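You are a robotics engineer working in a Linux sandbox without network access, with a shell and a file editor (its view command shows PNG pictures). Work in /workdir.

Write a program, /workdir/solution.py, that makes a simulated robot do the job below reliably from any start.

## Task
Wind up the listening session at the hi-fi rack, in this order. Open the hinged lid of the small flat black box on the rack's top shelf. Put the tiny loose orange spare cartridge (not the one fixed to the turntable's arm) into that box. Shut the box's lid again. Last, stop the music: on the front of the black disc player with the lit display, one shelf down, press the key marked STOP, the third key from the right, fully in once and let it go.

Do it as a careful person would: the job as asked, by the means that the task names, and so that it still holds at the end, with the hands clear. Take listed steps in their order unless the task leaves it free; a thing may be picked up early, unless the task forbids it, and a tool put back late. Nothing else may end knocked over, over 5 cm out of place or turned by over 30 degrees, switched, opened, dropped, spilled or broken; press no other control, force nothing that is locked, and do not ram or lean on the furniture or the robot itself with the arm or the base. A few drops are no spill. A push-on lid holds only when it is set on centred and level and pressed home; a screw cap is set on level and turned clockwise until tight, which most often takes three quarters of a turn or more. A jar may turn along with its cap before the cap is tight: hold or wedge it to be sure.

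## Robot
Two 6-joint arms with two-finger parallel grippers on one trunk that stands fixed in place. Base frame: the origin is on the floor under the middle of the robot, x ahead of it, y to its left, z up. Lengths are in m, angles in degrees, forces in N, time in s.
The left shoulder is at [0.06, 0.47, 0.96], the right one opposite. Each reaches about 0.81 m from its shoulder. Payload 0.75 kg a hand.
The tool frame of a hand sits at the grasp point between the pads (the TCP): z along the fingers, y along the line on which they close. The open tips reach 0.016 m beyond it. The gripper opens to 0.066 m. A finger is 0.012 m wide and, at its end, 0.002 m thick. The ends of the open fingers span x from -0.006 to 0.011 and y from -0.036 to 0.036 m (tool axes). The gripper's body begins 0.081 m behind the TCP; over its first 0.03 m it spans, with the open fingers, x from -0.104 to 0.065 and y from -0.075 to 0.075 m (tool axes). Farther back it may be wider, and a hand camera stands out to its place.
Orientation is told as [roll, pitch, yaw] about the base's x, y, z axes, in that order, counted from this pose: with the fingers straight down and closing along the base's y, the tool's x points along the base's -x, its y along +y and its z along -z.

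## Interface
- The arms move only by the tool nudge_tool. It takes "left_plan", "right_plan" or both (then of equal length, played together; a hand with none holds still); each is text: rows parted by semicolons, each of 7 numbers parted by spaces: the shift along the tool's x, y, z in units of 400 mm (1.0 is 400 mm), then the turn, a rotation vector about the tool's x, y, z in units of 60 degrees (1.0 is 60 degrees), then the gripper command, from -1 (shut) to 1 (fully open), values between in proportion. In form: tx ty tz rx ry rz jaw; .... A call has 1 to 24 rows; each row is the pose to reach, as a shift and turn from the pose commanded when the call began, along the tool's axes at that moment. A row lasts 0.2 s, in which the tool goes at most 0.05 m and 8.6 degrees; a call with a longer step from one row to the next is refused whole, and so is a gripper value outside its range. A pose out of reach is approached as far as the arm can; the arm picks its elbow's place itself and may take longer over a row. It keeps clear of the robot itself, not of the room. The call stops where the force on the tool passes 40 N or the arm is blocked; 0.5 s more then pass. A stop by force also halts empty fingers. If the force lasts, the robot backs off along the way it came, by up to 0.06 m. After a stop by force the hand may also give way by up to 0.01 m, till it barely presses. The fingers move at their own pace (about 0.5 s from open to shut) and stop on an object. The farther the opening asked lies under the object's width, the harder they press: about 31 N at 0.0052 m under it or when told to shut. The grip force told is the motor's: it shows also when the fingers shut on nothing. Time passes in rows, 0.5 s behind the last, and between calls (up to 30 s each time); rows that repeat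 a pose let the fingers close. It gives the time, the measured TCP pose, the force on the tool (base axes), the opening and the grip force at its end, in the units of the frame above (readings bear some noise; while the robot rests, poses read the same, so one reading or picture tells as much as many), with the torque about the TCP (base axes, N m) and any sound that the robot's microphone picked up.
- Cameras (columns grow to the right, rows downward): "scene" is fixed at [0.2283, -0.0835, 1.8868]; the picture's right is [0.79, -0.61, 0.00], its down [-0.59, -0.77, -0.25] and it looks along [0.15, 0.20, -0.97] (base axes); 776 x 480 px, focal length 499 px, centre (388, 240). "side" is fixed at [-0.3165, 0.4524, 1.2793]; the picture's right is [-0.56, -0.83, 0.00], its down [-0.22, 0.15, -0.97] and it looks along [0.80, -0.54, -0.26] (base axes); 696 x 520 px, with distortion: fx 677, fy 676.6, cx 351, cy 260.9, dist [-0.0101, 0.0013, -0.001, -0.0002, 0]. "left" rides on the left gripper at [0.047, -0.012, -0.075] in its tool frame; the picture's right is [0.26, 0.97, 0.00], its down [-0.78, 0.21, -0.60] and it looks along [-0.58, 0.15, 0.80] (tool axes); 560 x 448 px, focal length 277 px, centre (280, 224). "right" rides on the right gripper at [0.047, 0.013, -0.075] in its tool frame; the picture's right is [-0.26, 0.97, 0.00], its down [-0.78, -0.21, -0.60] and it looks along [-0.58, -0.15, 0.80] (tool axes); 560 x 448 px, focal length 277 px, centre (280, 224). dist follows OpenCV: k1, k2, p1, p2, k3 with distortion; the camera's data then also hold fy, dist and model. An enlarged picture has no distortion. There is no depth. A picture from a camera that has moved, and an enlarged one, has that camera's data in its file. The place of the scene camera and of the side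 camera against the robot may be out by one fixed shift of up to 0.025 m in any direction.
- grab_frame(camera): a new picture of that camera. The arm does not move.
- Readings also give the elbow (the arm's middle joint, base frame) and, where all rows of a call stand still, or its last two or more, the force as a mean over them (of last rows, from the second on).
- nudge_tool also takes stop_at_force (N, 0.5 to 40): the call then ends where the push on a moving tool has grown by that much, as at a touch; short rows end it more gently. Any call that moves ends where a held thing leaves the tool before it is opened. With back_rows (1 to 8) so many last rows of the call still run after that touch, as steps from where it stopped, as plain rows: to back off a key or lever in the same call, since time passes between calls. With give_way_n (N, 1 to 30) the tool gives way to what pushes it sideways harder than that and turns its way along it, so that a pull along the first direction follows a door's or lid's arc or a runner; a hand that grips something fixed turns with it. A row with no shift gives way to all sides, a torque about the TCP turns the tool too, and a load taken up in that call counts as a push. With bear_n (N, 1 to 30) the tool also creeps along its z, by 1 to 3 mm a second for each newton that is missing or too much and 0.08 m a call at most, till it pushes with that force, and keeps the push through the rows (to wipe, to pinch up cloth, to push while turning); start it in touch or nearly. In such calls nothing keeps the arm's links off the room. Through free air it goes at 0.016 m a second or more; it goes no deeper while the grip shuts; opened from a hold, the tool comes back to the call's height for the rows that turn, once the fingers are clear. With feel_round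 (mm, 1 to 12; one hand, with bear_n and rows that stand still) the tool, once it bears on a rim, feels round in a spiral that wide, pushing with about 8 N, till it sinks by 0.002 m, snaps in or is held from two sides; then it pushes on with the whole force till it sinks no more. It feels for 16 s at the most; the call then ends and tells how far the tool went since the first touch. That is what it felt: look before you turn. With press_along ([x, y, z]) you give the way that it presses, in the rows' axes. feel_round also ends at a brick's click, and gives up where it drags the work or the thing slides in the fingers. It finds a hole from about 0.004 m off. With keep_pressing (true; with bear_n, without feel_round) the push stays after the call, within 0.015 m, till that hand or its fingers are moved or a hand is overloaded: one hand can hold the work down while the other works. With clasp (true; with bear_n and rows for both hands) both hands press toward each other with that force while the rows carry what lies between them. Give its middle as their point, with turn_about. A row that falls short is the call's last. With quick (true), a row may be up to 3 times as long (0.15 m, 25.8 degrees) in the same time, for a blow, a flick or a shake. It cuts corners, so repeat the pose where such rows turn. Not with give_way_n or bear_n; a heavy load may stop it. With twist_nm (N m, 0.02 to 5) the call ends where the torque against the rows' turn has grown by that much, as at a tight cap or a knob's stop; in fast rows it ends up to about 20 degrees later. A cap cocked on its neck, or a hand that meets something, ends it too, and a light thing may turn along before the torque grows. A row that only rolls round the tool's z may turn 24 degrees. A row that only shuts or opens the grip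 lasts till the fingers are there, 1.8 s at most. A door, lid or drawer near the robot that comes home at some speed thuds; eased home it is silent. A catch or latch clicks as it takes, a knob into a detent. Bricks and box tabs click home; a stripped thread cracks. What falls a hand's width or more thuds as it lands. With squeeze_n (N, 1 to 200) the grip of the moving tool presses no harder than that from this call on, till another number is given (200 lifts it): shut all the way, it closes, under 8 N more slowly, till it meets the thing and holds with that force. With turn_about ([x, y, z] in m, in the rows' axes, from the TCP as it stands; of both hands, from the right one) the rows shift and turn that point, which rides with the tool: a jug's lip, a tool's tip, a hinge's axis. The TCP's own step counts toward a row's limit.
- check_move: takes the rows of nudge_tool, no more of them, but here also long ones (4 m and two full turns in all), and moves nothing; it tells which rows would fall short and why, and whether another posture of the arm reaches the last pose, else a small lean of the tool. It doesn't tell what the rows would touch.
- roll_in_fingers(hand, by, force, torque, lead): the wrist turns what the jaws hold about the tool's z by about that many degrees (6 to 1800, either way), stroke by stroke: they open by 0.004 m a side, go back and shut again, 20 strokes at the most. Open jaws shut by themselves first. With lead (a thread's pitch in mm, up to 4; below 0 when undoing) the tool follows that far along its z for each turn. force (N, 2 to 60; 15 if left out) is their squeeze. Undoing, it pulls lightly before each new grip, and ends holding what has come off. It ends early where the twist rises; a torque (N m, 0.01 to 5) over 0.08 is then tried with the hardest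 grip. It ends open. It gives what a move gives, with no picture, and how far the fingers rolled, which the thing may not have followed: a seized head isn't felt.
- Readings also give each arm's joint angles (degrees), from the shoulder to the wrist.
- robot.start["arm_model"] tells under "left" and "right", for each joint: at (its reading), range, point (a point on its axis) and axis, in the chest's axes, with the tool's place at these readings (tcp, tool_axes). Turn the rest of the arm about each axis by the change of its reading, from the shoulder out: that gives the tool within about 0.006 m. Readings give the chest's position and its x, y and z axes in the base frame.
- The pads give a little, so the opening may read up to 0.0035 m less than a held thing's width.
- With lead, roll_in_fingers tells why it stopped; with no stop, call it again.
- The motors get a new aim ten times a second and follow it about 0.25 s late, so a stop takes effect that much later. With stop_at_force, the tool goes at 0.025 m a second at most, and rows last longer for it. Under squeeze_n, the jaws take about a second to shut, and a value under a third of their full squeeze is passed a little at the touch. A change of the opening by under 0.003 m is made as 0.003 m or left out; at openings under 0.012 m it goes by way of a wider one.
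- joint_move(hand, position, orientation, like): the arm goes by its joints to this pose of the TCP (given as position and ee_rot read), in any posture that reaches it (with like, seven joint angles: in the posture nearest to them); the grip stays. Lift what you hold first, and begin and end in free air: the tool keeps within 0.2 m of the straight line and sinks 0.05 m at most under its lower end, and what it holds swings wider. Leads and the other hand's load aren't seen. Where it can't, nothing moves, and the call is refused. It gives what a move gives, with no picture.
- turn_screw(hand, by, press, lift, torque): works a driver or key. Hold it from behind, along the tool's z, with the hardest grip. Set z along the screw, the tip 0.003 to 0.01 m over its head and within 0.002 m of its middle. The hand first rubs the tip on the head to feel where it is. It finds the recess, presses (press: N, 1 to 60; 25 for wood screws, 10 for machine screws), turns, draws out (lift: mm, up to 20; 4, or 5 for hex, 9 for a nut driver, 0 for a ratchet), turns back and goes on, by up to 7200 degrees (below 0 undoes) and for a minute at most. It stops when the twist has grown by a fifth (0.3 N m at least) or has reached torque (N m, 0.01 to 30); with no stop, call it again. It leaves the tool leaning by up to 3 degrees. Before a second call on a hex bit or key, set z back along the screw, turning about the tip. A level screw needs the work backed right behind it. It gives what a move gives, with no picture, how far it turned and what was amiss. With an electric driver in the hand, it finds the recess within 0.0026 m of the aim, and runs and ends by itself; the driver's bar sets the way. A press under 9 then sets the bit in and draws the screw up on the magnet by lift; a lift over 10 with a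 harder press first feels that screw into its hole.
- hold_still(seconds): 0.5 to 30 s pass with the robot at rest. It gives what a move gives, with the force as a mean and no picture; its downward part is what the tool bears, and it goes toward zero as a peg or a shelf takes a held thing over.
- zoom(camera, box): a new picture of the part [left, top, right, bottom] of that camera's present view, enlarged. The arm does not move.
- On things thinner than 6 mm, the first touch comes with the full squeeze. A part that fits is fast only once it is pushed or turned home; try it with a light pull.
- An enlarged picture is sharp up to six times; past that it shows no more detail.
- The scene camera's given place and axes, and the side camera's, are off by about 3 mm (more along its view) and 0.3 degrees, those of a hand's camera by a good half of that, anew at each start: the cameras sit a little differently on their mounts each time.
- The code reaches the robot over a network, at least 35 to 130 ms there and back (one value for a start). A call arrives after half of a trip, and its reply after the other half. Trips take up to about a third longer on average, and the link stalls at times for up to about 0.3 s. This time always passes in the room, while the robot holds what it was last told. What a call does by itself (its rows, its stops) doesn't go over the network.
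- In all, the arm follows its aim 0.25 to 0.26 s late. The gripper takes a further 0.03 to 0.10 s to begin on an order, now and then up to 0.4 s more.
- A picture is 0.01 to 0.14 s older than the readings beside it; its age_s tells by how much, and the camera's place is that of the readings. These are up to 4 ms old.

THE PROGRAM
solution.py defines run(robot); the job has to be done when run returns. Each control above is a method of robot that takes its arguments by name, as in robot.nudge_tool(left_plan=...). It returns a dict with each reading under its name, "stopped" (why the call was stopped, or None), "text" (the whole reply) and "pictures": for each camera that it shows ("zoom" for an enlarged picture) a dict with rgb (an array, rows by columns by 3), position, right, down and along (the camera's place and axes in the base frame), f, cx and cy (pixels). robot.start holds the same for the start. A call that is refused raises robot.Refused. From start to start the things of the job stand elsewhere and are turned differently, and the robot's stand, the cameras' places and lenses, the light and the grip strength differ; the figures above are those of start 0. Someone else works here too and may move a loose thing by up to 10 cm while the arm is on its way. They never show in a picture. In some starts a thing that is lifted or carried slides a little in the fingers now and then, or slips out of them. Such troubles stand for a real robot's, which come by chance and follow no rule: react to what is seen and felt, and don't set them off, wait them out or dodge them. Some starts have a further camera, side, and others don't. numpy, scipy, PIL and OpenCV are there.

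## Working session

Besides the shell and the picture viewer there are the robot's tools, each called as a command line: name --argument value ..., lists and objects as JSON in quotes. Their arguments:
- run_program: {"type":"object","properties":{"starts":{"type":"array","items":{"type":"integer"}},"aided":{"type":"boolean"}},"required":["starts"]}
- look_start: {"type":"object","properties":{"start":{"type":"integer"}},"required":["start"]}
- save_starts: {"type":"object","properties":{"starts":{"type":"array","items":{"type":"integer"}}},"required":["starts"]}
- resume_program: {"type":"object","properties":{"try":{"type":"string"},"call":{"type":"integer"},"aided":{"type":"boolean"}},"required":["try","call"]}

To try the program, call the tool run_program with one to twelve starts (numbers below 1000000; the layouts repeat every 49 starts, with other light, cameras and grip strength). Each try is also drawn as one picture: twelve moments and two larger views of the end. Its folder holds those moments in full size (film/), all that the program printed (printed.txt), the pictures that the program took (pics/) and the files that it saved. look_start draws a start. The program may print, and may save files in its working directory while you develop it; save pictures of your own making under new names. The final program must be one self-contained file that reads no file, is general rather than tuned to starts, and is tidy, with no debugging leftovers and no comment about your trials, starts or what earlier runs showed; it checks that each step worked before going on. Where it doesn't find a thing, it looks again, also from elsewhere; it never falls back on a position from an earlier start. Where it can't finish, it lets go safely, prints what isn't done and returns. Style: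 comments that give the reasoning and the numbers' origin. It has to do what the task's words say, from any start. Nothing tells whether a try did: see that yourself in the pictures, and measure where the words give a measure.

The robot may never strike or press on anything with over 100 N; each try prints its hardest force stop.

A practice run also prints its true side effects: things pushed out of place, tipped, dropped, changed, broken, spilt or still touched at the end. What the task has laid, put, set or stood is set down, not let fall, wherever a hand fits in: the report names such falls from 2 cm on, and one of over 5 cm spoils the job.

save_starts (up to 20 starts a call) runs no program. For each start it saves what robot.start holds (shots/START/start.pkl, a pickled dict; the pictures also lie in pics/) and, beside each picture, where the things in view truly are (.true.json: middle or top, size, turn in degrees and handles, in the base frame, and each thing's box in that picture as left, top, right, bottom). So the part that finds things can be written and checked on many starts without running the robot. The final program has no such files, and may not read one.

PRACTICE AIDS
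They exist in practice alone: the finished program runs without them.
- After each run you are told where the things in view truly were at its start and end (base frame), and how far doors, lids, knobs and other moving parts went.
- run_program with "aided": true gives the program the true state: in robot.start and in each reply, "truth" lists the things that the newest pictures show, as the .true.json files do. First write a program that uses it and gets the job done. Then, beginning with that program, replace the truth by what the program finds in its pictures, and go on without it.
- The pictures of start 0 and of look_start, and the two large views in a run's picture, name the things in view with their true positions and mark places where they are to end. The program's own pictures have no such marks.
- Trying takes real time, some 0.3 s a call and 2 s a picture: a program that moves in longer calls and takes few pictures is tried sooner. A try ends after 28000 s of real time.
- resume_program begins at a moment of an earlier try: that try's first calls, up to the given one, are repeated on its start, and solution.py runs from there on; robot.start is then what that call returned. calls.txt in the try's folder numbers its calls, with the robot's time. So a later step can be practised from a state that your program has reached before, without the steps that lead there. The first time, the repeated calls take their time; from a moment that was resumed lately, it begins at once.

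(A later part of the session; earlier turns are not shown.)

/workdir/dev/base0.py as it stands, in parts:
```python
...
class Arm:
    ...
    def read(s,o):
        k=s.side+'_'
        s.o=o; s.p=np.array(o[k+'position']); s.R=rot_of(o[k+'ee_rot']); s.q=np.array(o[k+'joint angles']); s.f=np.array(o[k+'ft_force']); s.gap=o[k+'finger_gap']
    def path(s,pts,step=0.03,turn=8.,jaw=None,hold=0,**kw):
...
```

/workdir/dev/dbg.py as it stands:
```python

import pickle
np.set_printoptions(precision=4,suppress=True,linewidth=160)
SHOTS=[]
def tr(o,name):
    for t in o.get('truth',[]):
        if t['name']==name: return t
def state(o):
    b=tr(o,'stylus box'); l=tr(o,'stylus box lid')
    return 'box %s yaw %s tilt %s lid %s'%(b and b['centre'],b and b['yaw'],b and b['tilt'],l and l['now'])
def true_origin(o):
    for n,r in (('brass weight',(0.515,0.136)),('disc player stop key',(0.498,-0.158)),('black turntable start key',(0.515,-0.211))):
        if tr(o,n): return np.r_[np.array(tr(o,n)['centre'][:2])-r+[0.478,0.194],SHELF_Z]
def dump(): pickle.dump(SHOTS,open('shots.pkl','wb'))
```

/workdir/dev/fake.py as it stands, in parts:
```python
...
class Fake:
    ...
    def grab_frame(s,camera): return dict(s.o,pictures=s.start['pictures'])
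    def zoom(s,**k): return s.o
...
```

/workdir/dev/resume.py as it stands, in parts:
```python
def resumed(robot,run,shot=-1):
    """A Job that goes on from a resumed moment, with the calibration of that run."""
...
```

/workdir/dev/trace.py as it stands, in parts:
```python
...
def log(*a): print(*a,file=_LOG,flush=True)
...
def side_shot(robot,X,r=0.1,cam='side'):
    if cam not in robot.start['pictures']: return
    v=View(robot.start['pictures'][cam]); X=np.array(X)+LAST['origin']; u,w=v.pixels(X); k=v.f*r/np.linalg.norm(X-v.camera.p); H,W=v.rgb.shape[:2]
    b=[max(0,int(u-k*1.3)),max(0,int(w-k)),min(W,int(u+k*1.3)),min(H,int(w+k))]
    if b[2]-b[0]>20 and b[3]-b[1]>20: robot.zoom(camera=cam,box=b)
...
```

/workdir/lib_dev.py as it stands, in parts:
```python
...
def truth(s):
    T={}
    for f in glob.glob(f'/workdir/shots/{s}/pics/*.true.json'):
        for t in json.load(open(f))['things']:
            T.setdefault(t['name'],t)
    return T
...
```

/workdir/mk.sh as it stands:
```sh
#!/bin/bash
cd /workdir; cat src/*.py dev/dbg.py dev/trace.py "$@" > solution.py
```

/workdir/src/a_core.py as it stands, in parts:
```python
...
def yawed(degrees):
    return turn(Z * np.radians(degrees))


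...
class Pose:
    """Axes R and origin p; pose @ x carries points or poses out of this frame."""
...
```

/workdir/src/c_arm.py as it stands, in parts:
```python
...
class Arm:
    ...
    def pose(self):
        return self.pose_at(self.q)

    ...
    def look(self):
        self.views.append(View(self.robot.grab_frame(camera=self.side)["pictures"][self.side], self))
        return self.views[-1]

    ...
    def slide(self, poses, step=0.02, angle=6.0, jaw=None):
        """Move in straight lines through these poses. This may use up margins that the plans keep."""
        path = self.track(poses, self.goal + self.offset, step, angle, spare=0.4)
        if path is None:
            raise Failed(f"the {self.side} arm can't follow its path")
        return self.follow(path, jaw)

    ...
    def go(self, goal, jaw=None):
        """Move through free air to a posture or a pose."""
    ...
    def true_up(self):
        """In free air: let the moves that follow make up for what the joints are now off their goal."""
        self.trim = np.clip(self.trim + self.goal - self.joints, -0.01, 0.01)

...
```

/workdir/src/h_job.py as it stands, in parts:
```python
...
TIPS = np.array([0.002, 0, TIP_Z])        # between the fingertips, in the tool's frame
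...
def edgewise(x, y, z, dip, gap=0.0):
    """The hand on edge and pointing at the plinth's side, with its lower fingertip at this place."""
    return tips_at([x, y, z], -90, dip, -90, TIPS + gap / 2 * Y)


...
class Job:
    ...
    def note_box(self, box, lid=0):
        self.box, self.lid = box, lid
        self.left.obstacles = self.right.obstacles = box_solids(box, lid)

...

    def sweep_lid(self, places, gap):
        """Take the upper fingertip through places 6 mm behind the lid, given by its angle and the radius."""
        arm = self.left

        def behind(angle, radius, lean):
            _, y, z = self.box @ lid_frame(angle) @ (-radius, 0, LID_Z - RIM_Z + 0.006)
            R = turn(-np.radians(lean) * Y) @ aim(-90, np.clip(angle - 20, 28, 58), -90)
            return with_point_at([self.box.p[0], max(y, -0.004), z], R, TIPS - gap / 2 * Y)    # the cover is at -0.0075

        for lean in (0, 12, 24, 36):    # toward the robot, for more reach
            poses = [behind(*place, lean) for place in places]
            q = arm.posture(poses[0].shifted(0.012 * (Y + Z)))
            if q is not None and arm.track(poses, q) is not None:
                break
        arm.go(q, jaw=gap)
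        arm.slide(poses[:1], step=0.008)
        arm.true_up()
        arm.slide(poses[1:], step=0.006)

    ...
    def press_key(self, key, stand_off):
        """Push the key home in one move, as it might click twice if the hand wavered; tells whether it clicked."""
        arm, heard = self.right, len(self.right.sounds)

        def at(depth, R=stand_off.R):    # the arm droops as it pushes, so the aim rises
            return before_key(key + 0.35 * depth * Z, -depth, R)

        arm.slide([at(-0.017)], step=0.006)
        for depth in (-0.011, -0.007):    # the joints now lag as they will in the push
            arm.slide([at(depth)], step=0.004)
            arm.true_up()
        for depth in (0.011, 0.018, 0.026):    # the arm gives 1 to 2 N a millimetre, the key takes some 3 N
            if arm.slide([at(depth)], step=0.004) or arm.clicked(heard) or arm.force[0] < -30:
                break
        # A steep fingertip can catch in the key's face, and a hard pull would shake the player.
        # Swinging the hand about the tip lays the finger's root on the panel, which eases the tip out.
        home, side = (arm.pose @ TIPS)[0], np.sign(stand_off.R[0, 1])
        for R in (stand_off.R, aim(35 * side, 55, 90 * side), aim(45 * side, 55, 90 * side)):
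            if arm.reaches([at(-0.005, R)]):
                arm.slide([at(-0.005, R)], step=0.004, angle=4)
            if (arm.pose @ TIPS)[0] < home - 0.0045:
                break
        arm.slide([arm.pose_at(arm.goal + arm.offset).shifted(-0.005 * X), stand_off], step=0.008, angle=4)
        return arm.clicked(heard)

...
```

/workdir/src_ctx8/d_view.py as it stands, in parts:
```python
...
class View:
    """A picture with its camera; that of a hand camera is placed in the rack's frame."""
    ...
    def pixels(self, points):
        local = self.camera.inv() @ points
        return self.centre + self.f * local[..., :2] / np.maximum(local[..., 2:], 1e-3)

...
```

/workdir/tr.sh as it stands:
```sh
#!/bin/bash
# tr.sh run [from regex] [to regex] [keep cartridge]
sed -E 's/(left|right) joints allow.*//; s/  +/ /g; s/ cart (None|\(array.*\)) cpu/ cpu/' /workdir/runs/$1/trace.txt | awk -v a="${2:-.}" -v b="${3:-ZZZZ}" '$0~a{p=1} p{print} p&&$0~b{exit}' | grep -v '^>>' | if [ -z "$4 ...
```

```bash
cd /workdir; ./sm.sh 057
```

```text
== 057_start27 [-6.   0.  -0.5] Done.
seek_box h(4,63,-169) h(36,82,-137) h(-4,76,-94) h(52,65,-87) crack 116/5.7 !get_unde get_under- get_under+ raise(52,67,90) pick+ carry lower(53,66,24) press(54,65,0) h(54,65,-89) h(-4,79,-129) h(44,82,-156) h(8,60,-166) press_key+
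== 057_start50 [-5.5 -1.  -0.5] Done.
seek_box h(60,71,5) h(-1,88,-19) h(47,87,-40) h(1,80,-78) h(52,67,-88) crack 117/3.3 get_under+ raise(54,67,90) plan_relay pick+ carry pick+ carry lower(54,67,26) press(55,65,0) h(55,65,-90) h(2,75,-44) h(47,75,-5) h(66,66,8) press_key+
== 057_start51 [ 9. -5. -4.] Done.
seek_box h(13,73,175) h(47,78,-147) h(2,78,-101) h(55,63,-86) crack 123/3.8 get_under+ raise(52,67,90) pick+ carry lower(51,67,26) press(52,66,0) h(52,66,-90) h(4,80,-131) h(47,91,-149) h(23,82,-173) h(8,82,-176) press_key+
== 057_start54 [ 2.5 -2.  -4. ] Done.
seek_box h(61,71,7) h(3,90,-14) h(50,87,-35) h(11,76,-76) h(56,67,-86) crack 121/4.0 get_under+ raise(52,67,90) pick+ carry lower(55,65,27) press(58,63,0) h(58,63,-90) h(6,76,-44) h(51,76,-3) h(67,68,9) press_key+
== 057_start55 [ 1.   4.  -2.5] Done.
seek_box h(-26,62,13) h(49,91,-7) h(0,87,-32) h(49,85,-58) h(56,65,-98) crack 118/2.6 get_under+ raise(63,67,90) pick+ carry lower(68,64,30) press(70,62,0) h(70,62,-90) h(2,75,-41) h(49,77,-5) h(-27,62,15) press_key+
== 057_start57 [11.5  7.  -6. ] Done.
seek_box h(2,51,0) h(46,88,-20) h(1,82,-50) h(51,78,-88) h(55,61,-88) crack 117/3.2 get_under+ raise(51,67,90) pick+ carry lower(56,66,28) press(57,65,0) h(57,65,-90) h(1,71,-47) h(47,71,-9) h(4,46,2) press_key+
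== 057_start67 [-3.   4.5 -1.5] Done.
seek_box h(2,51,0) h(44,85,-20) h(0,83,-48) h(48,67,-98) crack 118/4.4 get_under+ raise(54,67,90) pick+ carry lower(56,66,26) press(57,65,0) h(57,65,-89) h(-3,76,-45) h(46,75,-10) h(8,45,3) !thread(lean 16) !thread !thread(lean 10) press_key+
== 057_start69 [ 7.  7. -5.] Done.
seek_box h(53,56,173) h(9,74,-135) h(59,71,-86) crack 118/3.4 get_under+ raise(56,67,90) pick+ carry lower(58,67,90) press(58,67,90) lower(57,68,90) press(58,68,90) lower(58,68,90) press(58,68,90) lower(59,64,26) press(61,63,0) !!FAILED the lid doesn't come down bring_lid_do:1158 h(61,63,-90) h(6,77,-130) h(52,85,-151) h(58,63,-170) h(56,53,177) press_key+
```

```bash
cd /workdir; ./tr.sh 057_start55 'seek_key' ZZZ; ./tr.sh 057_start69 'crack_lid' 'FAILED'; grep -h 'KEY' runs/05[067]_*/trace.txt | sed -E 's/\| box.*KEY/KEY/; s/\| c.*t[0-9]+//' | cut -c1-120
```

```text
seek_key:1435 r n5 t344 tip -2 -327 -197 h0 d24 g0 f -9 -13 11 | box -27 62 13 y15 t0 lid -0.0 
<< seek_key [ 0.018 -0.3525 -0.1838] box [-29. 61. 0.] 15 lid 0 cpu 0.1
press_key:1395 r n5 t345 tip -4 -351 -201 h0 d25 g0 f 8 11 -15 | box -27 62 13 y15 t0 lid -0.0 
press_key:1397 r n3 t346 tip 3 -350 -198 h0 d25 g0 f -4 -5 -2 | box -27 62 13 y15 t0 lid -0.0 
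press_key:1397 r n3 t348 tip 8 -356 -198 h0 d25 g0 f -4 -3 -5 | box -27 62 13 y15 t0 lid -0.0 
press_key:1400 r n6 t350 tip 21 -354 -194 h0 d25 g0 f -14 -10 3 | box -27 62 13 y15 t0 lid -0.0 KEY 0.7 heard: click
press_key:1407 r n6 t351 tip 10 -354 -190 h0 d25 g0 f 7 8 -11 | box -27 62 13 y15 t0 lid -0.0 
press_key:1410 r n4 t353 tip -3 -356 -190 h0 d25 g0 f 9 12 -15 | box -27 62 13 y15 t0 lid -0.0 
<< press_key True box [-29. 61. 0.] 15 lid 0 cpu 0.1
back_out:1385 r n74 t370 tip -74 -357 97 h-1 d61 g0 f 0 0 -9 | box -27 62 13 y15 t0 lid -0.0 
back_out:1386 r n15 t374 tip -271 -726 295 h-12 d80 g0 f 9 1 10 | box -27 62 13 y15 t0 lid -0.0 
<< press_stop box [-29. 61. 0.] 15 lid 0 cpu 4.3
crack_lid:1074 l n23 t105 tip 53 168 17 h-90 d-3 g0 f -10 -7 6 | box 59 71 13 y-86 t0 lid -0.0 
crack_lid:1075 l n4 t106 tip 52 145 12 h-89 d-3 g0 f 12 7 -11 | box 59 71 13 y-86 t0 lid -0.0 
crack_lid:1079 l n9 t109 tip 53 118 18 h-89 d-3 g0 f 11 18 -12 | box 56 60 13 y-90 t0 lid -0.0 
crack_lid:1079 l n2 t110 tip 53 118 18 h-88 d-3 g0 f 10 22 -12 | box 56 60 13 y-90 t0 lid -0.0 
crack_lid:1079 l n2 t111 tip 54 118 18 h-88 d-3 g0 f 8 26 -12 | box 56 60 13 y-90 t0 lid -0.0 
crack_lid:1088 l n4 t112 tip 55 118 23 h-87 d-3 g23 f 12 24 -15 | box 57 59 19 y-90 t5 lid 8.4 
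crack_lid:1091 l n6 t114 tip 54 138 30 h-90 d-3 g23 f -9 -6 5 | box 56 61 13 y-90 t0 lid 3.4 
<< crack_lid 0.11816573446467202 box [53. 74. 0.] -86 lid 0 cpu 0.2
get_under:1100 l n4 t116 tip 54 133 21 h-90 d-1 g0 f 6 4 -3 | box 56 61 13 y-90 t0 lid 3.4 
get_under:1101 l n7 t118 tip 53 119 18 h-89 d-1 g0 f 8 21 -10 | box 56 60 13 y-90 t0 lid 2.5 
get_under:1102 l n4 t119 tip 54 119 24 h-88 d0 g17 f 12 19 -14 | box 56 60 17 y-90 t1 lid 2.7 
get_under:1103 l n8 t122 tip 53 117 28 h-89 d25 g16 f 10 12 -5 | box 56 60 15 y-90 t3 lid 9.8 
<< get_under_lid True box [53. 74. 0.] -86 lid 0 cpu 0.1
raise_lid:1115 l n4 t123 tip 53 115 30 h-89 d35 g30 f 14 8 -6 | box 56 62 13 y-90 t0 lid 19.2 
raise_lid:1116 l n3 t124 tip 52 112 37 h-90 d35 g44 f 0 2 -9 | box 56 63 13 y-90 t0 lid 27.0 
raise_lid:1117 l n6 t126 tip 52 114 57 h-89 d35 g44 f 2 -1 -8 | box 55 66 13 y-90 t0 lid 33.1 
raise_lid:1118 l n9 t128 tip 52 67 72 h-89 d33 g44 f 15 4 -3 | box 56 65 13 y-90 t0 lid 55.3 
raise_lid:1119 l n13 t132 tip 54 15 63 h-89 d36 g18 f 0 7 4 | box 56 67 13 y-90 t0 lid 90.0 
raise_lid:1121 l n7 t134 tip 52 105 107 h-89 d30 g19 f -12 -5 -1 | box 56 67 13 y-90 t0 lid 90.0 
<< raise_lid box [53. 68. 0.] -90 lid 90 cpu 0.1
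tour:964 l n15 t137 tip -48 81 159 h-20 d62 g65 f 12 -1 6 | box 56 67 13 y-90 t0 lid 90.0 
<< look_into_box box [49. 67. -0.] -90 lid 89.0 cpu 3.1
<< open_lid box [49. 67. -0.] -90 lid 89.0 cpu 5.3
plan_move:1261 r n2 t142 tip -126 -776 299 h-15 d78 g66 f 0 0 0 | box 56 67 13 y-90 t0 lid 90.0 
<< plan_move box [49. 67. -0.] -90 lid 89.0 cpu 0.1
pick:1307 l n32 t150 tip -45 -327 48 h10 d45 g65 f -2 11 1 | box 56 67 13 y-90 t0 lid 90.0 
pick:1314 l n4 t151 tip -36 -326 29 h9 d45 g49 f 0 -3 5 | box 56 67 13 y-90 t0 lid 90.0 
pick:1316 l n6 t153 tip -27 -324 9 h9 d44 g50 f -3 0 7 | box 56 67 13 y-90 t0 lid 90.0 
pick:1317 l n3 t154 tip -26 -324 9 h9 d44 g27 f -2 0 8 | box 56 67 13 y-90 t0 lid 90.0 
<< pick True box [49. 67. -0.] -90 lid 89.0 cpu 0.2
carry:1327 l n48 t165 tip 51 81 41 h-19 d55 g26 f -11 0 -1 | box 56 67 13 y-90 t0 lid 90.0 
carry:1330 l n7 t167 tip 60 81 17 h-19 d53 g26 f 0 1 12 | box 58 67 13 y-91 t0 lid 90.0 
let_go:1334 l n3 t169 tip 58 82 11 h-19 d54 g40 f 3 2 7 | box 58 67 13 y-91 t0 lid 90.0 
let_go:1336 l n7 t171 tip 45 87 48 h-19 d54 g40 f 2 -1 -10 | box 58 67 13 y-91 t0 lid 90.0 
<< carry box [49. 67. -0.] -90 lid 89.0 cpu 0.2
tour:964 l n15 t174 tip -52 81 157 h-19 d62 g65 f -8 2 -7 | box 58 67 13 y-91 t0 lid 90.0 
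<< look_into_box box [51. 70. -0.] -90 lid 91.0 cpu 2.4
<< stow_cartridge box [51. 70. -0.] -90 lid 91.0 cpu 3.0
sweep_lid:1190 l n11 t180 tip 49 23 169 h-89 d58 g31 f -14 0 -7 | box 58 67 13 y-91 t0 lid 90.0 
sweep_lid:1191 l n4 t181 tip 50 10 157 h-90 d57 g31 f 0 0 6 | box 58 67 13 y-91 t0 lid 90.0 
sweep_lid:1193 l n18 t186 tip 53 52 152 h-90 d52 g31 f 2 -1 -8 | box 58 67 13 y-91 t0 lid 90.0 
sweep_lid:1190 l n14 t189 tip 50 25 178 h-90 d58 g0 f -13 1 -6 | box 58 67 13 y-91 t0 lid 90.0 
sweep_lid:1191 l n4 t190 tip 51 14 167 h-89 d58 g0 f 0 0 5 | box 58 67 13 y-91 t0 lid 90.0 
sweep_lid:1193 l n27 t197 tip 51 88 87 h-90 d28 g0 f 0 -2 4 | box 58 67 13 y-91 t0 lid 90.2 
lower_lid:1173 l n7 t199 tip 51 134 124 h-90 d27 g0 f 1 0 -9 | box 58 67 13 y-91 t0 lid 90.2 
<< lower_lid box [51. 70. -0.] -90 lid 28 cpu 0.3
press_lid:1200 l n19 t204 tip 51 91 108 h-75 d65 g20 f -1 1 3 | box 58 67 13 y-91 t0 lid 90.2 
press_lid:1203 l n14 t207 tip 53 89 34 h-76 d65 g20 f 0 0 6 | box 58 67 13 y-91 t0 lid 90.2 
press_lid:1203 l n2 t208 tip 52 89 31 h-76 d65 g20 f 0 0 6 | box 58 67 13 y-91 t0 lid 90.2 
press_lid:1203 l n2 t209 tip 51 89 26 h-76 d65 g20 f 1 0 6 | box 58 67 13 y-91 t0 lid 90.2 
press_lid:1208 l n3 t210 tip 50 90 55 h-77 d65 g20 f 1 0 -10 | box 58 67 13 y-91 t0 lid 90.2 
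<< press_lid box [51. 70. -0.] -90 lid 0 cpu 0.1
tour:964 l n23 t216 tip -50 82 158 h-19 d62 g65 f 11 -1 4 | box 58 67 13 y-91 t0 lid 90.2 
<< look_into_box box [51. 70. -0.] -91 lid 91.0 cpu 3.0
sweep_lid:1190 l n10 t222 tip 50 22 170 h-90 d58 g31 f -14 0 -5 | box 58 67 13 y-91 t0 lid 90.2 
sweep_lid:1191 l n4 t223 tip 50 10 158 h-89 d58 g31 f 0 1 5 | box 58 67 13 y-91 t0 lid 90.2 
sweep_lid:1193 l n18 t227 tip 52 52 152 h-90 d52 g31 f 1 0 -8 | box 58 67 13 y-91 t0 lid 90.2 
sweep_lid:1190 l n13 t230 tip 51 26 180 h-90 d58 g0 f -14 0 -7 | box 58 67 13 y-91 t0 lid 90.2 
sweep_lid:1191 l n4 t232 tip 51 15 167 h-90 d58 g0 f 1 1 5 | box 58 67 13 y-91 t0 lid 90.2 
sweep_lid:1193 l n27 t239 tip 51 87 85 h-90 d28 g0 f -1 -1 2 | box 57 68 13 y-90 t0 lid 90.8 
lower_lid:1173 l n7 t241 tip 52 132 121 h-90 d28 g0 f 2 0 -8 | box 57 68 13 y-90 t0 lid 90.8 
<< lower_lid box [51. 70. -0.] -91 lid 28 cpu 0.3
press_lid:1200 l n31 t248 tip 52 92 109 h-75 d65 g20 f 0 1 5 | box 57 68 13 y-90 t0 lid 90.8 
press_lid:1203 l n14 t252 tip 51 90 34 h-76 d65 g20 f 0 0 5 | box 57 68 13 y-90 t0 lid 90.8 
press_lid:1203 l n2 t253 tip 52 90 30 h-76 d65 g20 f 0 0 6 | box 57 68 13 y-90 t0 lid 90.8 
press_lid:1203 l n2 t254 tip 52 90 27 h-76 d65 g20 f 1 0 7 | box 57 68 13 y-90 t0 lid 90.8 
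press_lid:1203 l n2 t255 tip 52 90 23 h-76 d64 g20 f 1 1 7 | box 57 68 13 y-90 t0 lid 90.8 
press_lid:1208 l n3 t256 tip 52 91 50 h-77 d65 g20 f 2 0 -9 | box 58 68 13 y-90 t0 lid 90.8 
<< press_lid box [51. 70. -0.] -91 lid 0 cpu 0.2
tour:964 l n23 t262 tip -49 82 160 h-20 d62 g65 f 12 -1 5 | box 58 68 13 y-90 t0 lid 90.8 
<< look_into_box box [51. 70. -0.] -90 lid 91.0 cpu 3.1
sweep_lid:1190 l n10 t267 tip 50 23 170 h-90 d57 g31 f -14 1 -6 | box 58 68 13 y-90 t0 lid 90.8 
sweep_lid:1191 l n4 t269 tip 50 11 157 h-89 d57 g31 f 0 2 6 | box 58 68 13 y-90 t0 lid 90.8 
sweep_lid:1193 l n18 t273 tip 52 53 152 h-90 d52 g31 f 2 0 -9 | box 58 68 13 y-90 t0 lid 90.8 
sweep_lid:1190 l n10 t276 tip 50 26 180 h-90 d57 g0 f 0 0 4 | box 58 68 13 y-90 t0 lid 90.8 
sweep_lid:1191 l n4 t277 tip 51 15 167 h-90 d58 g0 f 0 1 6 | box 58 68 13 y-90 t0 lid 90.8 
sweep_lid:1193 l n27 t284 tip 51 88 86 h-90 d28 g0 f 1 -1 4 | box 58 68 13 y-90 t0 lid 90.8 
lower_lid:1173 l n7 t286 tip 52 131 122 h-90 d28 g0 f 1 -2 -8 | box 58 68 13 y-90 t0 lid 90.8 
<< lower_lid box [51. 70. -0.] -90 lid 28 cpu 0.3
press_lid:1200 l n21 t291 tip 52 92 110 h-75 d65 g20 f -13 0 -2 | box 58 68 13 y-90 t0 lid 90.8 
press_lid:1203 l n14 t294 tip 51 90 34 h-76 d64 g20 f 1 0 6 | box 58 68 13 y-90 t0 lid 90.8 
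press_lid:1203 l n2 t295 tip 51 90 31 h-76 d64 g20 f 0 1 5 | box 58 68 13 y-90 t0 lid 90.8 
press_lid:1203 l n2 t296 tip 51 90 26 h-76 d64 g20 f 0 0 6 | box 58 68 13 y-90 t0 lid 90.8 
press_lid:1208 l n3 t298 tip 49 91 54 h-77 d65 g20 f 2 0 -8 | box 58 68 13 y-90 t0 lid 90.8 
<< press_lid box [51. 70. -0.] -90 lid 0 cpu 0.2
tour:964 l n23 t303 tip -50 81 158 h-19 d62 g66 f 12 -1 5 | box 58 68 13 y-90 t0 lid 90.8 
<< look_into_box box [52. 69. -0.] -90 lid 91.0 cpu 2.5
sweep_lid:1190 l n11 t308 tip 51 22 170 h-89 d58 g32 f -14 0 -5 | box 58 68 13 y-90 t0 lid 90.8 
sweep_lid:1191 l n4 t310 tip 51 11 158 h-89 d58 g32 f 1 0 5 | box 58 68 13 y-90 t0 lid 90.8 
sweep_lid:1193 l n17 t314 tip 52 52 151 h-90 d51 g32 f 2 0 -7 | box 58 67 13 y-90 t0 lid 84.2 
sweep_lid:1190 l n14 t317 tip 52 26 178 h-90 d58 g0 f 0 1 5 | box 58 67 13 y-90 t0 lid 84.2 
sweep_lid:1191 l n4 t319 tip 51 14 166 h-90 d58 g0 f 2 0 6 | box 58 67 13 y-90 t0 lid 84.2 
sweep_lid:1193 l n27 t325 tip 51 86 86 h-90 d28 g0 f 0 -1 4 | box 59 64 13 y-90 t0 lid 27.0 
lower_lid:1173 l n7 t327 tip 52 130 123 h-90 d28 g0 f 0 0 -7 | box 59 64 13 y-90 t0 lid 26.5 
<< lower_lid box [52. 69. -0.] -90 lid 28 cpu 0.3
press_lid:1200 l n16 t331 tip 53 93 109 h-76 d65 g20 f 0 1 7 | box 59 64 13 y-90 t0 lid 26.5 
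press_lid:1203 l n14 t335 tip 54 90 38 h-74 d64 g19 f 3 1 14 | box 61 63 13 y-90 t0 lid 1.3 
press_lid:1203 l n2 t336 tip 54 90 37 h-74 d64 g19 f -1 2 14 | box 61 63 13 y-90 t0 lid 0.2 heard: click
press_lid:1208 l n3 t337 tip 53 90 64 h-75 d64 g20 f 1 1 -8 | box 61 63 13 y-90 t0 lid -0.0 
<< press_lid box [52. 69. -0.] -90 lid 0 cpu 0.1
tour:964 l n23 t342 tip -49 82 159 h-20 d62 g65 f 13 -1 4 | box 61 63 13 y-90 t0 lid -0.0 
<< look_into_box box [55. 65. 0.] -89 lid 0 cpu 2.0
FAILED the lid doesn't come down bring_lid_do:1158
press_key:1319   r n6  t328 tip 18 -348 -188 h0 d26 g0 f -17 -5 -3 KEY 2.0  heard: click
press_key:1319   r n6  t409 tip 21 -353 -185 h0 d25 g0 f -12 -5 -6 KEY 2.0  heard: click
press_key:1319   r n6  t324 tip 17 -342 -188 h1 d25 g0 f -15 -6 -4 KEY 2.0  heard: click
press_key:1319   r n6  t348 tip 22 -351 -186 h0 d28 g0 f -10 -4 -7 KEY 2.0  heard: click
press_key:1319   r n6  t346 tip 21 -354 -182 h0 d46 g0 f -6 -2 -2 KEY 2.0  heard: click
press_key:1319   r n6  t329 tip 19 -345 -189 h0 d25 g0 f -18 -3 -8 KEY 2.0  heard: click
press_key:1373   r n6  t326 tip 17 -344 -189 h0 d26 g0 f -17 -5 -4 KEY 2.0  heard: click
press_key:1373   r n6  t326 tip 19 -356 -185 h0 d25 g0 f -15 -8 -1 KEY 2.0  heard: click
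press_key:1373   r n6  t345 tip 22 -346 -186 h0 d25 g0 f -13 -4 -5 KEY 2.0  heard: click
press_key:1373   r n6  t358 tip 18 -346 -187 h0 d31 g0 f -15 -6 -3 KEY 2.0  heard: click
press_key:1373   r n6  t342 tip 20 -351 -192 h0 d26 g0 f -12 -3 -6 KEY 2.0  heard: click stops so far: 1, the hardest at
press_key:1373   r n6  t410 tip 19 -348 -189 h0 d25 g0 f -23 -7 0 KEY 2.0  heard: click
press_key:1373   r n6  t339 tip 20 -357 -183 h0 d50 g0 f -14 -2 0 KEY 2.0  heard: click
press_key:1400   r n6  t342 tip 20 -356 -184 h0 d25 g0 f -17 -6 -1 KEY 2.0  heard: click stops so far: 1, the hardest at
press_key:1400   r n6  t379 tip 17 -351 -189 h0 d26 g0 f -18 -5 -4 KEY 2.0  heard: click
press_key:1400   r n6  t348 tip 20 -361 -191 h0 d50 g0 f -12 -3 -11 KEY 2.0  heard: click
press_key:1400   r n6  t353 tip 18 -352 -184 h0 d55 g0 f -10 -6 0 KEY 2.0  heard: click
press_key:1400   r n6  t350 tip 21 -354 -194 h0 d25 g0 f -14 -10 3 KEY 0.7  heard: click
press_key:1400   r n6  t340 tip 19 -347 -192 h0 d26 g0 f -17 -6 0 KEY 2.0  heard: click
press_key:1400   r n6  t348 tip 19 -362 -184 h0 d58 g0 f -12 -2 -1 KEY 2.0  heard: click stops so far: 1
press_key:1400   r n6  t464 tip 20 -353 -183 h0 d46 g0 f -7 -4 0 KEY 2.0  heard: click
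```

```bash
cd /workdir; python3 - <<'E'
import re,glob
for d in sorted(glob.glob('runs/049_*')+glob.glob('runs/05[067]_*')):
    L=open(d+'/trace.txt').read().split('\n')
    for i,l in enumerate(L):
        if l.startswith('<< seek_key'):
            k=[float(x)*1000 for x in re.search(r'\[(.*?)\]',l).group(1).split()]
            out=[]
            for m,dep in zip(L[i+2:i+6],(-17,-11,-7,11)):
                t=[int(x) for x in re.search(r'tip (-?\d+) (-?\d+) (-?\d+)',m).groups()]; dip=int(re.search(r' d(-?\d+)',m).group(1))
                import math
                c=[t[0]+2*math.sin(math.radians(dip)),t[1],t[2]+2*math.cos(math.radians(dip))]
                out.append('%3.0f %3.0f %3.0f'%(c[0]-k[0],c[1]-k[1],c[2]-k[2]))
            print(d[5:].ljust(12),'d%d'%dip,' | '.join(out),re.search(r'KEY \S+',m) and re.search(r'KEY \S+',m).group(0))
E
python3 - <<'E'
import sys; sys.path.insert(0,'/workdir')
from lib_dev import *
T=truth(0); print(T['disc player stop key'])
E
cat dev/resume.py; grep -n "" runs/057_start69/calls.txt | sed -n 75,95p | cut -c1-110
```

```text
049_start16  d25 -23  -1 -16 | -17  -2 -14 |  -8  -0  -7 |   2   6  -1 KEY 2.0
049_start22  d25 -20  -2 -14 | -13  -0 -11 |  -7  -1  -4 |   3   4   0 KEY 2.0
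049_start4   d26 -18   2  -6 | -12   2  -5 |  -7   0  -2 |  -2   6  -5 KEY 2.0
049_start5   d58 -19  -4 -12 | -13  -2  -9 |  -7   0  -3 |   4  -0   0 KEY 2.0
049_start8   d25 -17  -2 -11 | -11  -2  -8 |  -7  -0  -3 |   5   2   2 KEY 2.0
050_start11  d26 -19   1 -12 | -12   2  -8 |  -7   0  -3 |   1   5  -4 KEY 2.0
050_start12  d25 -20   0 -13 | -15   2 -11 |  -6  -2  -4 |   4   2   0 KEY 2.0
050_start17  d25 -14  -5  -9 |  -8  -4  -5 |  -6   0  -3 |  -0   5  -2 KEY 2.0
050_start19  d28 -18  -1 -11 | -12  -1  -9 |  -7   0  -2 |   5   1  -1 KEY 2.0
050_start20  d46 -19  -2 -15 | -13  -4 -12 |  -7   2  -3 |   4   0   2 KEY 2.0
050_start23  d25 -20   2 -13 | -15   2 -10 |  -8   1  -5 |   2   4  -3 KEY 2.0
056_start14  d26 -19  -1 -13 | -13   1 -10 |  -6   1  -3 |  -0   5  -3 KEY 2.0
056_start15  d25 -18  -0 -11 | -12   2  -9 |  -5   2  -2 |   2   2  -0 KEY 2.0
056_start25  d25 -20  -1 -13 | -13   1 -11 |  -7  -1  -4 |   5   2  -1 KEY 2.0
056_start26  d31 -20   2 -11 | -14   3 -10 |  -7   1  -2 |   1   4  -0 KEY 2.0
056_start28  d26 -17   1 -10 | -10   2  -7 |  -4   2  -2 |   3   0  -3 KEY 2.0
056_start29  d25 -19  -1 -13 | -14  -1 -10 |  -6  -0  -2 |   2   5  -1 KEY 2.0
056_start7   d50 -17  -3 -10 | -10  -1  -7 |  -6   0  -3 |   4  -2  -1 KEY 2.0
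057_start27  d25 -20  -1 -14 | -13  -1 -12 |  -8   1  -4 |   3   5  -0 KEY 2.0
057_start50  d26 -17  -2 -11 | -11  -1  -9 |  -6  -0  -3 |  -0   3  -4 KEY 2.0
057_start51  d50 -17   1 -10 | -11   1  -8 |  -7   2  -3 |   4  -4  -2 KEY 2.0
057_start54  d55 -16  -4  -9 | -11  -3  -6 |  -6   0  -3 |   2   0  -0 KEY 2.0
057_start55  d25 -21   2 -15 | -14   2 -12 |  -9  -4 -12 |   4  -2  -8 KEY 0.7
057_start57  d26 -17  -2 -10 | -11  -1  -8 |  -7  -1  -4 |   2   3  -4 KEY 2.0
057_start67  d58 -17   2  -9 | -11   2  -6 |  -5   1  -2 |   3  -1  -0 KEY 2.0
057_start69  d46 -18  -1 -13 | -11  -0 -11 |  -7   3  -1 |   3  -1   0 KEY 2.0
{'name': 'disc player stop key', 'centre': [0.498, -0.158, 0.701], 'handles': [[0.496, -0.158, 0.701]], 'moves': 'slides', 'axis': [1.0, 0.0, 0.0], 'now': -0.0, 'shut_open': [0.0, 0.002], 'box': [375, 424, 388, 435]}

def resumed(robot,run,shot=-1):
    """A Job that goes on from a resumed moment, with the calibration of that run."""
    S=pickle.load(open(f'/workdir/runs/{run}/shots.pkl','rb')); SHOTS.append(S[0]); LAST['origin']=S[0]['origin']
    now=dict(robot.start); robot.start['arm_model']=S[0]['arm_model']
    for k in('chest position','chest axes'): robot.start[k]=S[0][k]
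    cmd=Arm.command; Arm.command=lambda A,p: (setattr(A,'goal',A.kin.solve(p,np.radians([0,-10,80,0,90,0]))))
    J=Job(robot); Arm.command=cmd
    for A in (J.left,J.right):
        O=[o for o in S[1:] if o['side']==A.side and np.any(o['offset'])]
        if O: A.offset,A.origin=O[shot]['offset'],O[shot]['origin']
        A.jaw=A.gap
        A.command(A.kin.pose(A.joints+A.sag(A.joints))); log('resync',A.side,np.degrees(A.joints).round(1),true_state(A))
    return J
75:75 151.2 s nudge_tool
76:76 153.0 s nudge_tool
77:77 154.4 s nudge_tool
78:78 159.9 s nudge_tool
79:79 165.3 s nudge_tool
80:80 167.4 s nudge_tool
81:81 168.8 s nudge_tool
82:82 170.8 s nudge_tool
83:83 174.5 s nudge_tool
84:84 174.6 s grab_frame
85:85 179.8 s nudge_tool
86:86 181.4 s nudge_tool
87:87 185.6 s nudge_tool
88:88 189.1 s nudge_tool
89:89 190.5 s nudge_tool
90:90 196.0 s nudge_tool
91:91 197.2 s nudge_tool
92:92 199.3 s nudge_tool
93:93 203.8 s nudge_tool
94:94 207.2 s nudge_tool
95:95 208.3 s nudge_tool
```

```bash
cd /workdir; python3 - <<'E'
p='src/c_arm.py'; s=open(p).read()
s=s.replace("self.trim = np.clip(self.trim + self.goal - self.joints, -0.01, 0.01)","self.trim = self.trim + np.clip(self.goal - self.joints, -0.01, 0.01)")
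open(p,'w').write(s)
p='src/h_job.py'; s=open(p).read()
s=s.replace('''        arm.slide([at(-0.017)], step=0.006)
        for depth in (-0.011, -0.007):    # the joints now lag as they will in the push
            arm.slide([at(depth)], step=0.004)
            arm.true_up()
''','''        # On its edge the key clicks without going fully in. So the tip makes short runs at it,
        # in which the joints lag as they will in the push, till it ends in line with the middle.
        for _ in range(8):
            arm.slide([at(-0.019), at(-0.008)], step=0.004)
            if np.linalg.norm((arm.pose.p - at(-0.008).p)[1:]) < 0.0012:
                break
            arm.true_up()
''')
open(p,'w').write(s)
E
cat > dev/p61.py <<'E'
def run(robot):
    J=resumed(robot,'057_start69'); A=J.left; J.note_box(Pose(yawed(-90),[.051,.070,0]),91)
    sl=A.slide
    def s2(poses,step=.02,angle=6,jaw=None):
        for p in poses:
            sl([p],step,angle,jaw); log('   aim',(p@TIPS*1000).round(),'upper',(A.pose@(TIPS-A.gap/2*Y)*1000).round()); 
            if (p@TIPS)[2]<.14: robot.zoom(camera='scene',box=BOX); A.look(); side_shot(robot,[.055,.005,.14],.06)
    A.slide=s2
    v=View(robot.grab_frame(camera='scene')['pictures']['scene']); u,w=v.pixels(LAST['origin']+[.055,.01,.14]); BOX=[int(u-60),int(w-45),int(u+60),int(w+45)]
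    J.sweep_lid([(91, 0.140), (91, 0.114), (72, 0.113), (72, 0.140)], 0.032)
    print(open('trace.txt').read())
E
./mk.sh dev/resume.py dev/p61.py; ls runs/057_start69/pics | head -5
```

```text
000_left.json
000_left.png
000_right.json
000_right.png
000_scene.json
```

resume_program --try "057_start69" --call 84 --aided true

```text
start 69: the program ran to its end; ended at 187 s after 12 calls; force stops 0; side effects: stylus box was pushed out of place; picture: runs/058_start69/film.png
truly, at the start (base frame, m): stylus box lid middle [0.432, 0.35, 0.916], turned to -0.0 degrees (shut 0.0, open 105.0); spare cartridge middle [0.354, -0.031, 0.893], turned -168.0 degrees; stylus box middle [0.431, 0.35, 0.899], turned 83.0 degrees; disc player stop key middle [0.398, -0.058, 0.701], slid to -0.0 (shut 0.0, open 0.002); brass weight middle [0.415, 0.236, 0.986], turned -90.0 degrees; fir cone middle [0.451, -0.678, 0.967], turned -96.0 degrees; fir cone middle [0.399, -0.805, 0.965], turned 76.0 degrees; black turntable start key middle [0.415, -0.111, 0.98], slid to -0.0 (shut 0.0, open 0.002); record middle [0.59, 0.104, 0.995], turned -90.0 degrees
truly, at the end (base frame, m): stylus box lid middle [0.436, 0.301, 0.973], turned to 87.5 degrees (shut 0.0, open 105.0); spare cartridge middle [0.444, 0.374, 0.899], turned 162.0 degrees; stylus box middle [0.436, 0.361, 0.899], turned 180.0 degrees; disc player stop key middle [0.398, -0.058, 0.701], slid to -0.0 (shut 0.0, open 0.002); brass weight middle [0.415, 0.236, 0.986], turned -90.0 degrees; record middle [0.59, 0.104, 0.995], turned -90.0 degrees; black turntable platter middle [0.59, 0.104, 0.981], turned to 0.0 degrees (shut 0.0, open 360.0); turntable lid middle [0.571, 0.054, 1.028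], turned to -0.0 degrees (shut 0.0, open 75.0); black turntable middle [0.577, 0.054, 0.952], turned -90.0 degrees; fir cone middle [0.451, -0.678, 0.967], turned -96.0 degrees; disc tray middle [0.491, 0.175, 0.726], slid to 0.0 (shut 0.0, open 0.15); fir cone middle [0.399, -0.805, 0.965], turned 76.0 degrees; black turntable speed key middle [0.415, -0.071, 0.98], slid to -0.0 (shut 0.0, open 0.002)
truly, parts that move: stylus box lid turns from 0 (shut) to 105 (open) degrees: -0 at the start, -0 to 90 on the way, 87.5 at the end; disc player stop key slides from 0 (shut) to 2 (open) mm: -0 at the start, -0 to -0 on the way, -0 at the end; black turntable start key slides from 0 (shut) to 2 (open) mm: -0 at the start, -0 to -0 on the way, -0 at the end; turntable lid turns from 0 (shut) to 75 (open) degrees: -0 at the start, -0 to -0 on the way, -0 at the end; black turntable platter turns from 0 (shut) to 360 (open) degrees: -0 at the start, -0 to -0 on the way, 0 at the end; black turntable speed key slides from 0 (shut) to 2 (open) mm: -0 at the start, -0 to -0 on the way, -0 at the end; disc tray slides from 0 (shut) to 150 (open) mm: 0 at the start, 0 to 0 on the way, 0 at the end; disc player open key slides from 0 (shut) to 2 (open) mm: -0 at the start, -0 to -0 on the way, -0 at the end
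resync left [ 16.8 -32.4 124.5   4.6  60.7  -1.2] box 58 67 13 y-91 t0 lid 90.0 | c 66 80 13 y161 t0
resync right [ -3.  -31.4  91.3   0.6 109.9  -2.8] box 58 67 13 y-91 t0 lid 90.0 | c 66 80 13 y161 t0
sweep_lid:1190   l n12 t180 tip 49 23 170 h-89 d58 g31 f -11 0 -4 | box 58 67 13 y-91 t0 lid 90.0 | c 66 80 13 y161 t0 
sweep_lid:1191   l n4  t181 tip 50 10 156 h-89 d58 g31 f -2 1 3 | box 58 67 13 y-91 t0 lid 90.0 | c 66 80 13 y161 t0 
   aim [ 51.  10. 157.] upper [ 50.  -3. 164.]
sweep_lid:1193   l n6  t183 tip 52 10 148 h-87 d56 g33 f 5 7 29 | box 58 67 13 y-91 t0 lid 90.0 | c 66 80 13 y161 t0 
   aim [ 51.  10. 131.] upper [ 52.  -4. 157.]
sweep_lid:1193   l n8  t185 tip 52 43 129 h-90 d51 g31 f 0 -1 4 | box 58 67 13 y-90 t0 lid 87.5 | c 66 80 13 y162 t0 
   aim [ 51.  44. 128.] upper [ 52.  31. 139.]
sweep_lid:1193   l n6  t187 tip 53 53 153 h-90 d52 g31 f 1 -1 -7 | box 58 67 13 y-90 t0 lid 87.5 | c 66 80 13 y162 t0 
   aim [ 51.  53. 154.] upper [ 53.  41. 163.]
```

```bash
cd /workdir; for d in runs/049_* runs/05[067]_*; do echo -n "$(grep sweep_lid $d/trace.txt | sed -n 3p | grep -o 'lid [0-9.]*' | tail -1 | cut -c5-) "; done; echo
python3 - <<'E'
p='src/h_job.py'; s=open(p).read()
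s=s.replace("def sweep_lid(self, places, gap):","def sweep_lid(self, places, gap, least_y=-0.004):").replace("max(y, -0.004), z]","max(y, least_y), z]")
open(p,'w').write(s)
E
cat > dev/p61.py <<'E'
def run(robot):
    J=resumed(robot,'057_start69'); A=J.left; J.note_box(Pose(yawed(-90),[.051,.070,0]),91)
    sl=A.slide
    def s2(poses,step=.02,angle=6,jaw=None):
        for p in poses:
            sl([p],step,angle,jaw); log('   upper',(A.pose@(TIPS-A.gap/2*Y)*1000).round())
    for ly in (.009,.006,.003,0,-.002):
        log('LY',ly); A.slide=s2
        J.sweep_lid([(91, 0.140), (91, 0.114), (72, 0.113), (72, 0.140)], 0.032, ly)
        A.slide=sl; x=.051
        A.go(edgewise(x,.10,.11,33,-.02),jaw=.02)
        A.slide([edgewise(x, y, z, 36, -0.02) for y, z in ((0.030, 0.085), (0.014, 0.072), (0.003, 0.070))], step=0.006, jaw=0.02)
        A.slide([edgewise(x, 0.03, 0.075, 36, -0.02), edgewise(x, 0.10, 0.11, 30, -0.02)])
    for l in open('trace.txt'):
        if not l.startswith('run'): print(l.split('| c')[0].rstrip())
E
./mk.sh dev/resume.py dev/p61.py
```

```text
78.7  73.2 72.7 77.8 73.6 73.9 76.5   71.6 73.2 73.9 76.6 71.6 72.2 72.6 73.2 71.1 71.9 73.3 73.9 70.4 73.5 74.6 80.0 90.0 75.9 74.3 90.0 
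```

resume_program --try "057_start69" --call 84 --aided true

```text
start 69: the program ran to its end; ended at 272 s after 42 calls; force stops 0; side effects: stylus box was pushed out of place; picture: runs/059_start69/film.png
truly, at the start (base frame, m): stylus box lid middle [0.432, 0.35, 0.916], turned to -0.0 degrees (shut 0.0, open 105.0); spare cartridge middle [0.354, -0.031, 0.893], turned -168.0 degrees; stylus box middle [0.431, 0.35, 0.899], turned 83.0 degrees; disc player stop key middle [0.398, -0.058, 0.701], slid to -0.0 (shut 0.0, open 0.002); brass weight middle [0.415, 0.236, 0.986], turned -90.0 degrees; fir cone middle [0.451, -0.678, 0.967], turned -96.0 degrees; fir cone middle [0.399, -0.805, 0.965], turned 76.0 degrees; black turntable start key middle [0.415, -0.111, 0.98], slid to -0.0 (shut 0.0, open 0.002); record middle [0.59, 0.104, 0.995], turned -90.0 degrees
truly, at the end (base frame, m): stylus box lid middle [0.438, 0.297, 0.973], turned to 90.0 degrees (shut 0.0, open 105.0); spare cartridge middle [0.446, 0.374, 0.899], turned 162.0 degrees; stylus box middle [0.438, 0.361, 0.899], turned -180.0 degrees; disc player stop key middle [0.398, -0.058, 0.701], slid to -0.0 (shut 0.0, open 0.002); brass weight middle [0.415, 0.236, 0.986], turned -90.0 degrees; record middle [0.59, 0.104, 0.995], turned -90.0 degrees; black turntable platter middle [0.59, 0.104, 0.981], turned to 0.0 degrees (shut 0.0, open 360.0); disc tray middle [0.491, 0.175, 0.726], slid to 0.0 (shut 0.0, open 0.15); fir cone middle [0.451, -0.678, 0.967], turned -96.0 degrees; turntable lid middle [0.571, 0.054, 1.028], turned to -0.0 degrees (shut 0.0, open 75.0); black turntable middle [0.577, 0.054, 0.952], turned -90.0 degrees; fir cone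 middle [0.399, -0.805, 0.965], turned 76.0 degrees
truly, parts that move: stylus box lid turns from 0 (shut) to 105 (open) degrees: -0 at the start, -0 to 93.9 on the way, 90 at the end; disc player stop key slides from 0 (shut) to 2 (open) mm: -0 at the start, -0 to -0 on the way, -0 at the end; black turntable start key slides from 0 (shut) to 2 (open) mm: -0 at the start, -0 to -0 on the way, -0 at the end; black turntable platter turns from 0 (shut) to 360 (open) degrees: 0 at the start, 0 to 0 on the way, 0 at the end; turntable lid turns from 0 (shut) to 75 (open) degrees: -0 at the start, -0 to -0 on the way, -0 at the end; disc tray slides from 0 (shut) to 150 (open) mm: 0 at the start, 0 to 0 on the way, 0 at the end; black turntable speed key slides from 0 (shut) to 2 (open) mm: -0 at the start, -0 to -0 on the way, -0 at the end; disc player open key slides from 0 (shut) to 2 (open) mm: -0 at the start, -0 to -0 on the way, -0 at the end
 147.]
sweep_lid:1193   l n6  t186 tip 53 53 153 h-90 d52 g31 f 2 0 -8 | box 58 70 13 y-90 t0 lid 79.8
   upper [ 53.  40. 162.]
LY 0.006
sweep_lid:1190   l n13 t198 tip 51 32 167 h-90 d58 g31 f 3 1 -6 | box 58 67 13 y-90 t0 lid 90.0
sweep_lid:1191   l n4  t199 tip 51 21 157 h-89 d58 g31 f 0 1 5 | box 58 67 13 y-90 t0 lid 90.0
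   upper [ 51.   7. 165.]
sweep_lid:1193   l n6  t201 tip 52 15 139 h-89 d56 g33 f 7 0 16 | box 58 70 13 y-90 t0 lid 93.5
   upper [ 52.   1. 148.]
sweep_lid:1193   l n6  t203 tip 51 41 136 h-88 d51 g33 f 3 -1 14 | box 58 70 13 y-90 t0 lid 80.4
   upper [ 51.  28. 147.]
sweep_lid:1193   l n6  t205 tip 51 52 154 h-90 d52 g31 f 0 -2 -7 | box 58 70 13 y-90 t0 lid 79.1
   upper [ 51.  39. 163.]
LY 0.003
sweep_lid:1190   l n19 t218 tip 49 29 168 h-90 d58 g31 f -5 0 1 | box 59 67 13 y-90 t0 lid 90.0
sweep_lid:1191   l n4  t220 tip 51 17 158 h-90 d58 g31 f 0 2 5 | box 59 67 13 y-90 t0 lid 90.0
   upper [ 51.   4. 166.]
sweep_lid:1193   l n6  t221 tip 51 12 138 h-88 d56 g33 f 7 0 16 | box 60 70 13 y-90 t0 lid 93.9
   upper [ 51.  -2. 147.]
sweep_lid:1193   l n6  t223 tip 51 41 137 h-88 d50 g33 f 0 0 14 | box 60 70 13 y-90 t0 lid 79.5
   upper [ 51.  28. 147.]
sweep_lid:1193   l n6  t225 tip 50 52 152 h-89 d52 g31 f -1 -1 -7 | box 60 70 13 y-90 t0 lid 77.6
   upper [ 51.  40. 162.]
LY 0
sweep_lid:1190   l n12 t237 tip 53 26 170 h-89 d58 g31 f -13 2 -4 | box 60 67 13 y-90 t0 lid 90.0
sweep_lid:1191   l n4  t238 tip 52 15 157 h-90 d58 g31 f 2 0 6 | box 60 67 13 y-90 t0 lid 90.0
   upper [ 52.   1. 165.]
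sweep_lid:1193   l n6  t240 tip 49 12 131 h-89 d57 g31 f 0 0 6 | box 60 67 13 y-90 t0 lid 89.0
   upper [ 49.  -1. 139.]
sweep_lid:1193   l n7  t242 tip 49 44 129 h-90 d51 g32 f 1 -1 5 | box 60 67 13 y-90 t0 lid 73.4
   upper [ 49.  31. 139.]
sweep_lid:1193   l n6  t244 tip 50 52 152 h-90 d51 g31 f 1 -1 -8 | box 60 67 13 y-90 t0 lid 73.3
   upper [ 50.  40. 161.]
LY -0.002
sweep_lid:1190   l n13 t256 tip 51 25 167 h-90 d57 g31 f 1 0 -7 | box 60 67 13 y-90 t0 lid 90.0
sweep_lid:1191   l n4  t258 tip 51 13 157 h-89 d58 g31 f 1 1 5 | box 60 67 13 y-90 t0 lid 90.0
   upper [ 51.  -0. 165.]
sweep_lid:1193   l n6  t259 tip 51 11 132 h-90 d58 g32 f 0 0 6 | box 60 67 13 y-90 t0 lid 89.5
   upper [ 51.  -3. 140.]
sweep_lid:1193   l n7  t261 tip 50 43 129 h-90 d52 g32 f 0 -1 5 | box 60 67 13 y-90 t0 lid 73.7
   upper [ 50.  31. 139.]
sweep_lid:1193   l n6  t263 tip 51 52 152 h-90 d51 g31 f 2 -2 -8 | box 60 67 13 y-90 t0 lid 73.3
   upper [ 52.  40. 162.]
```

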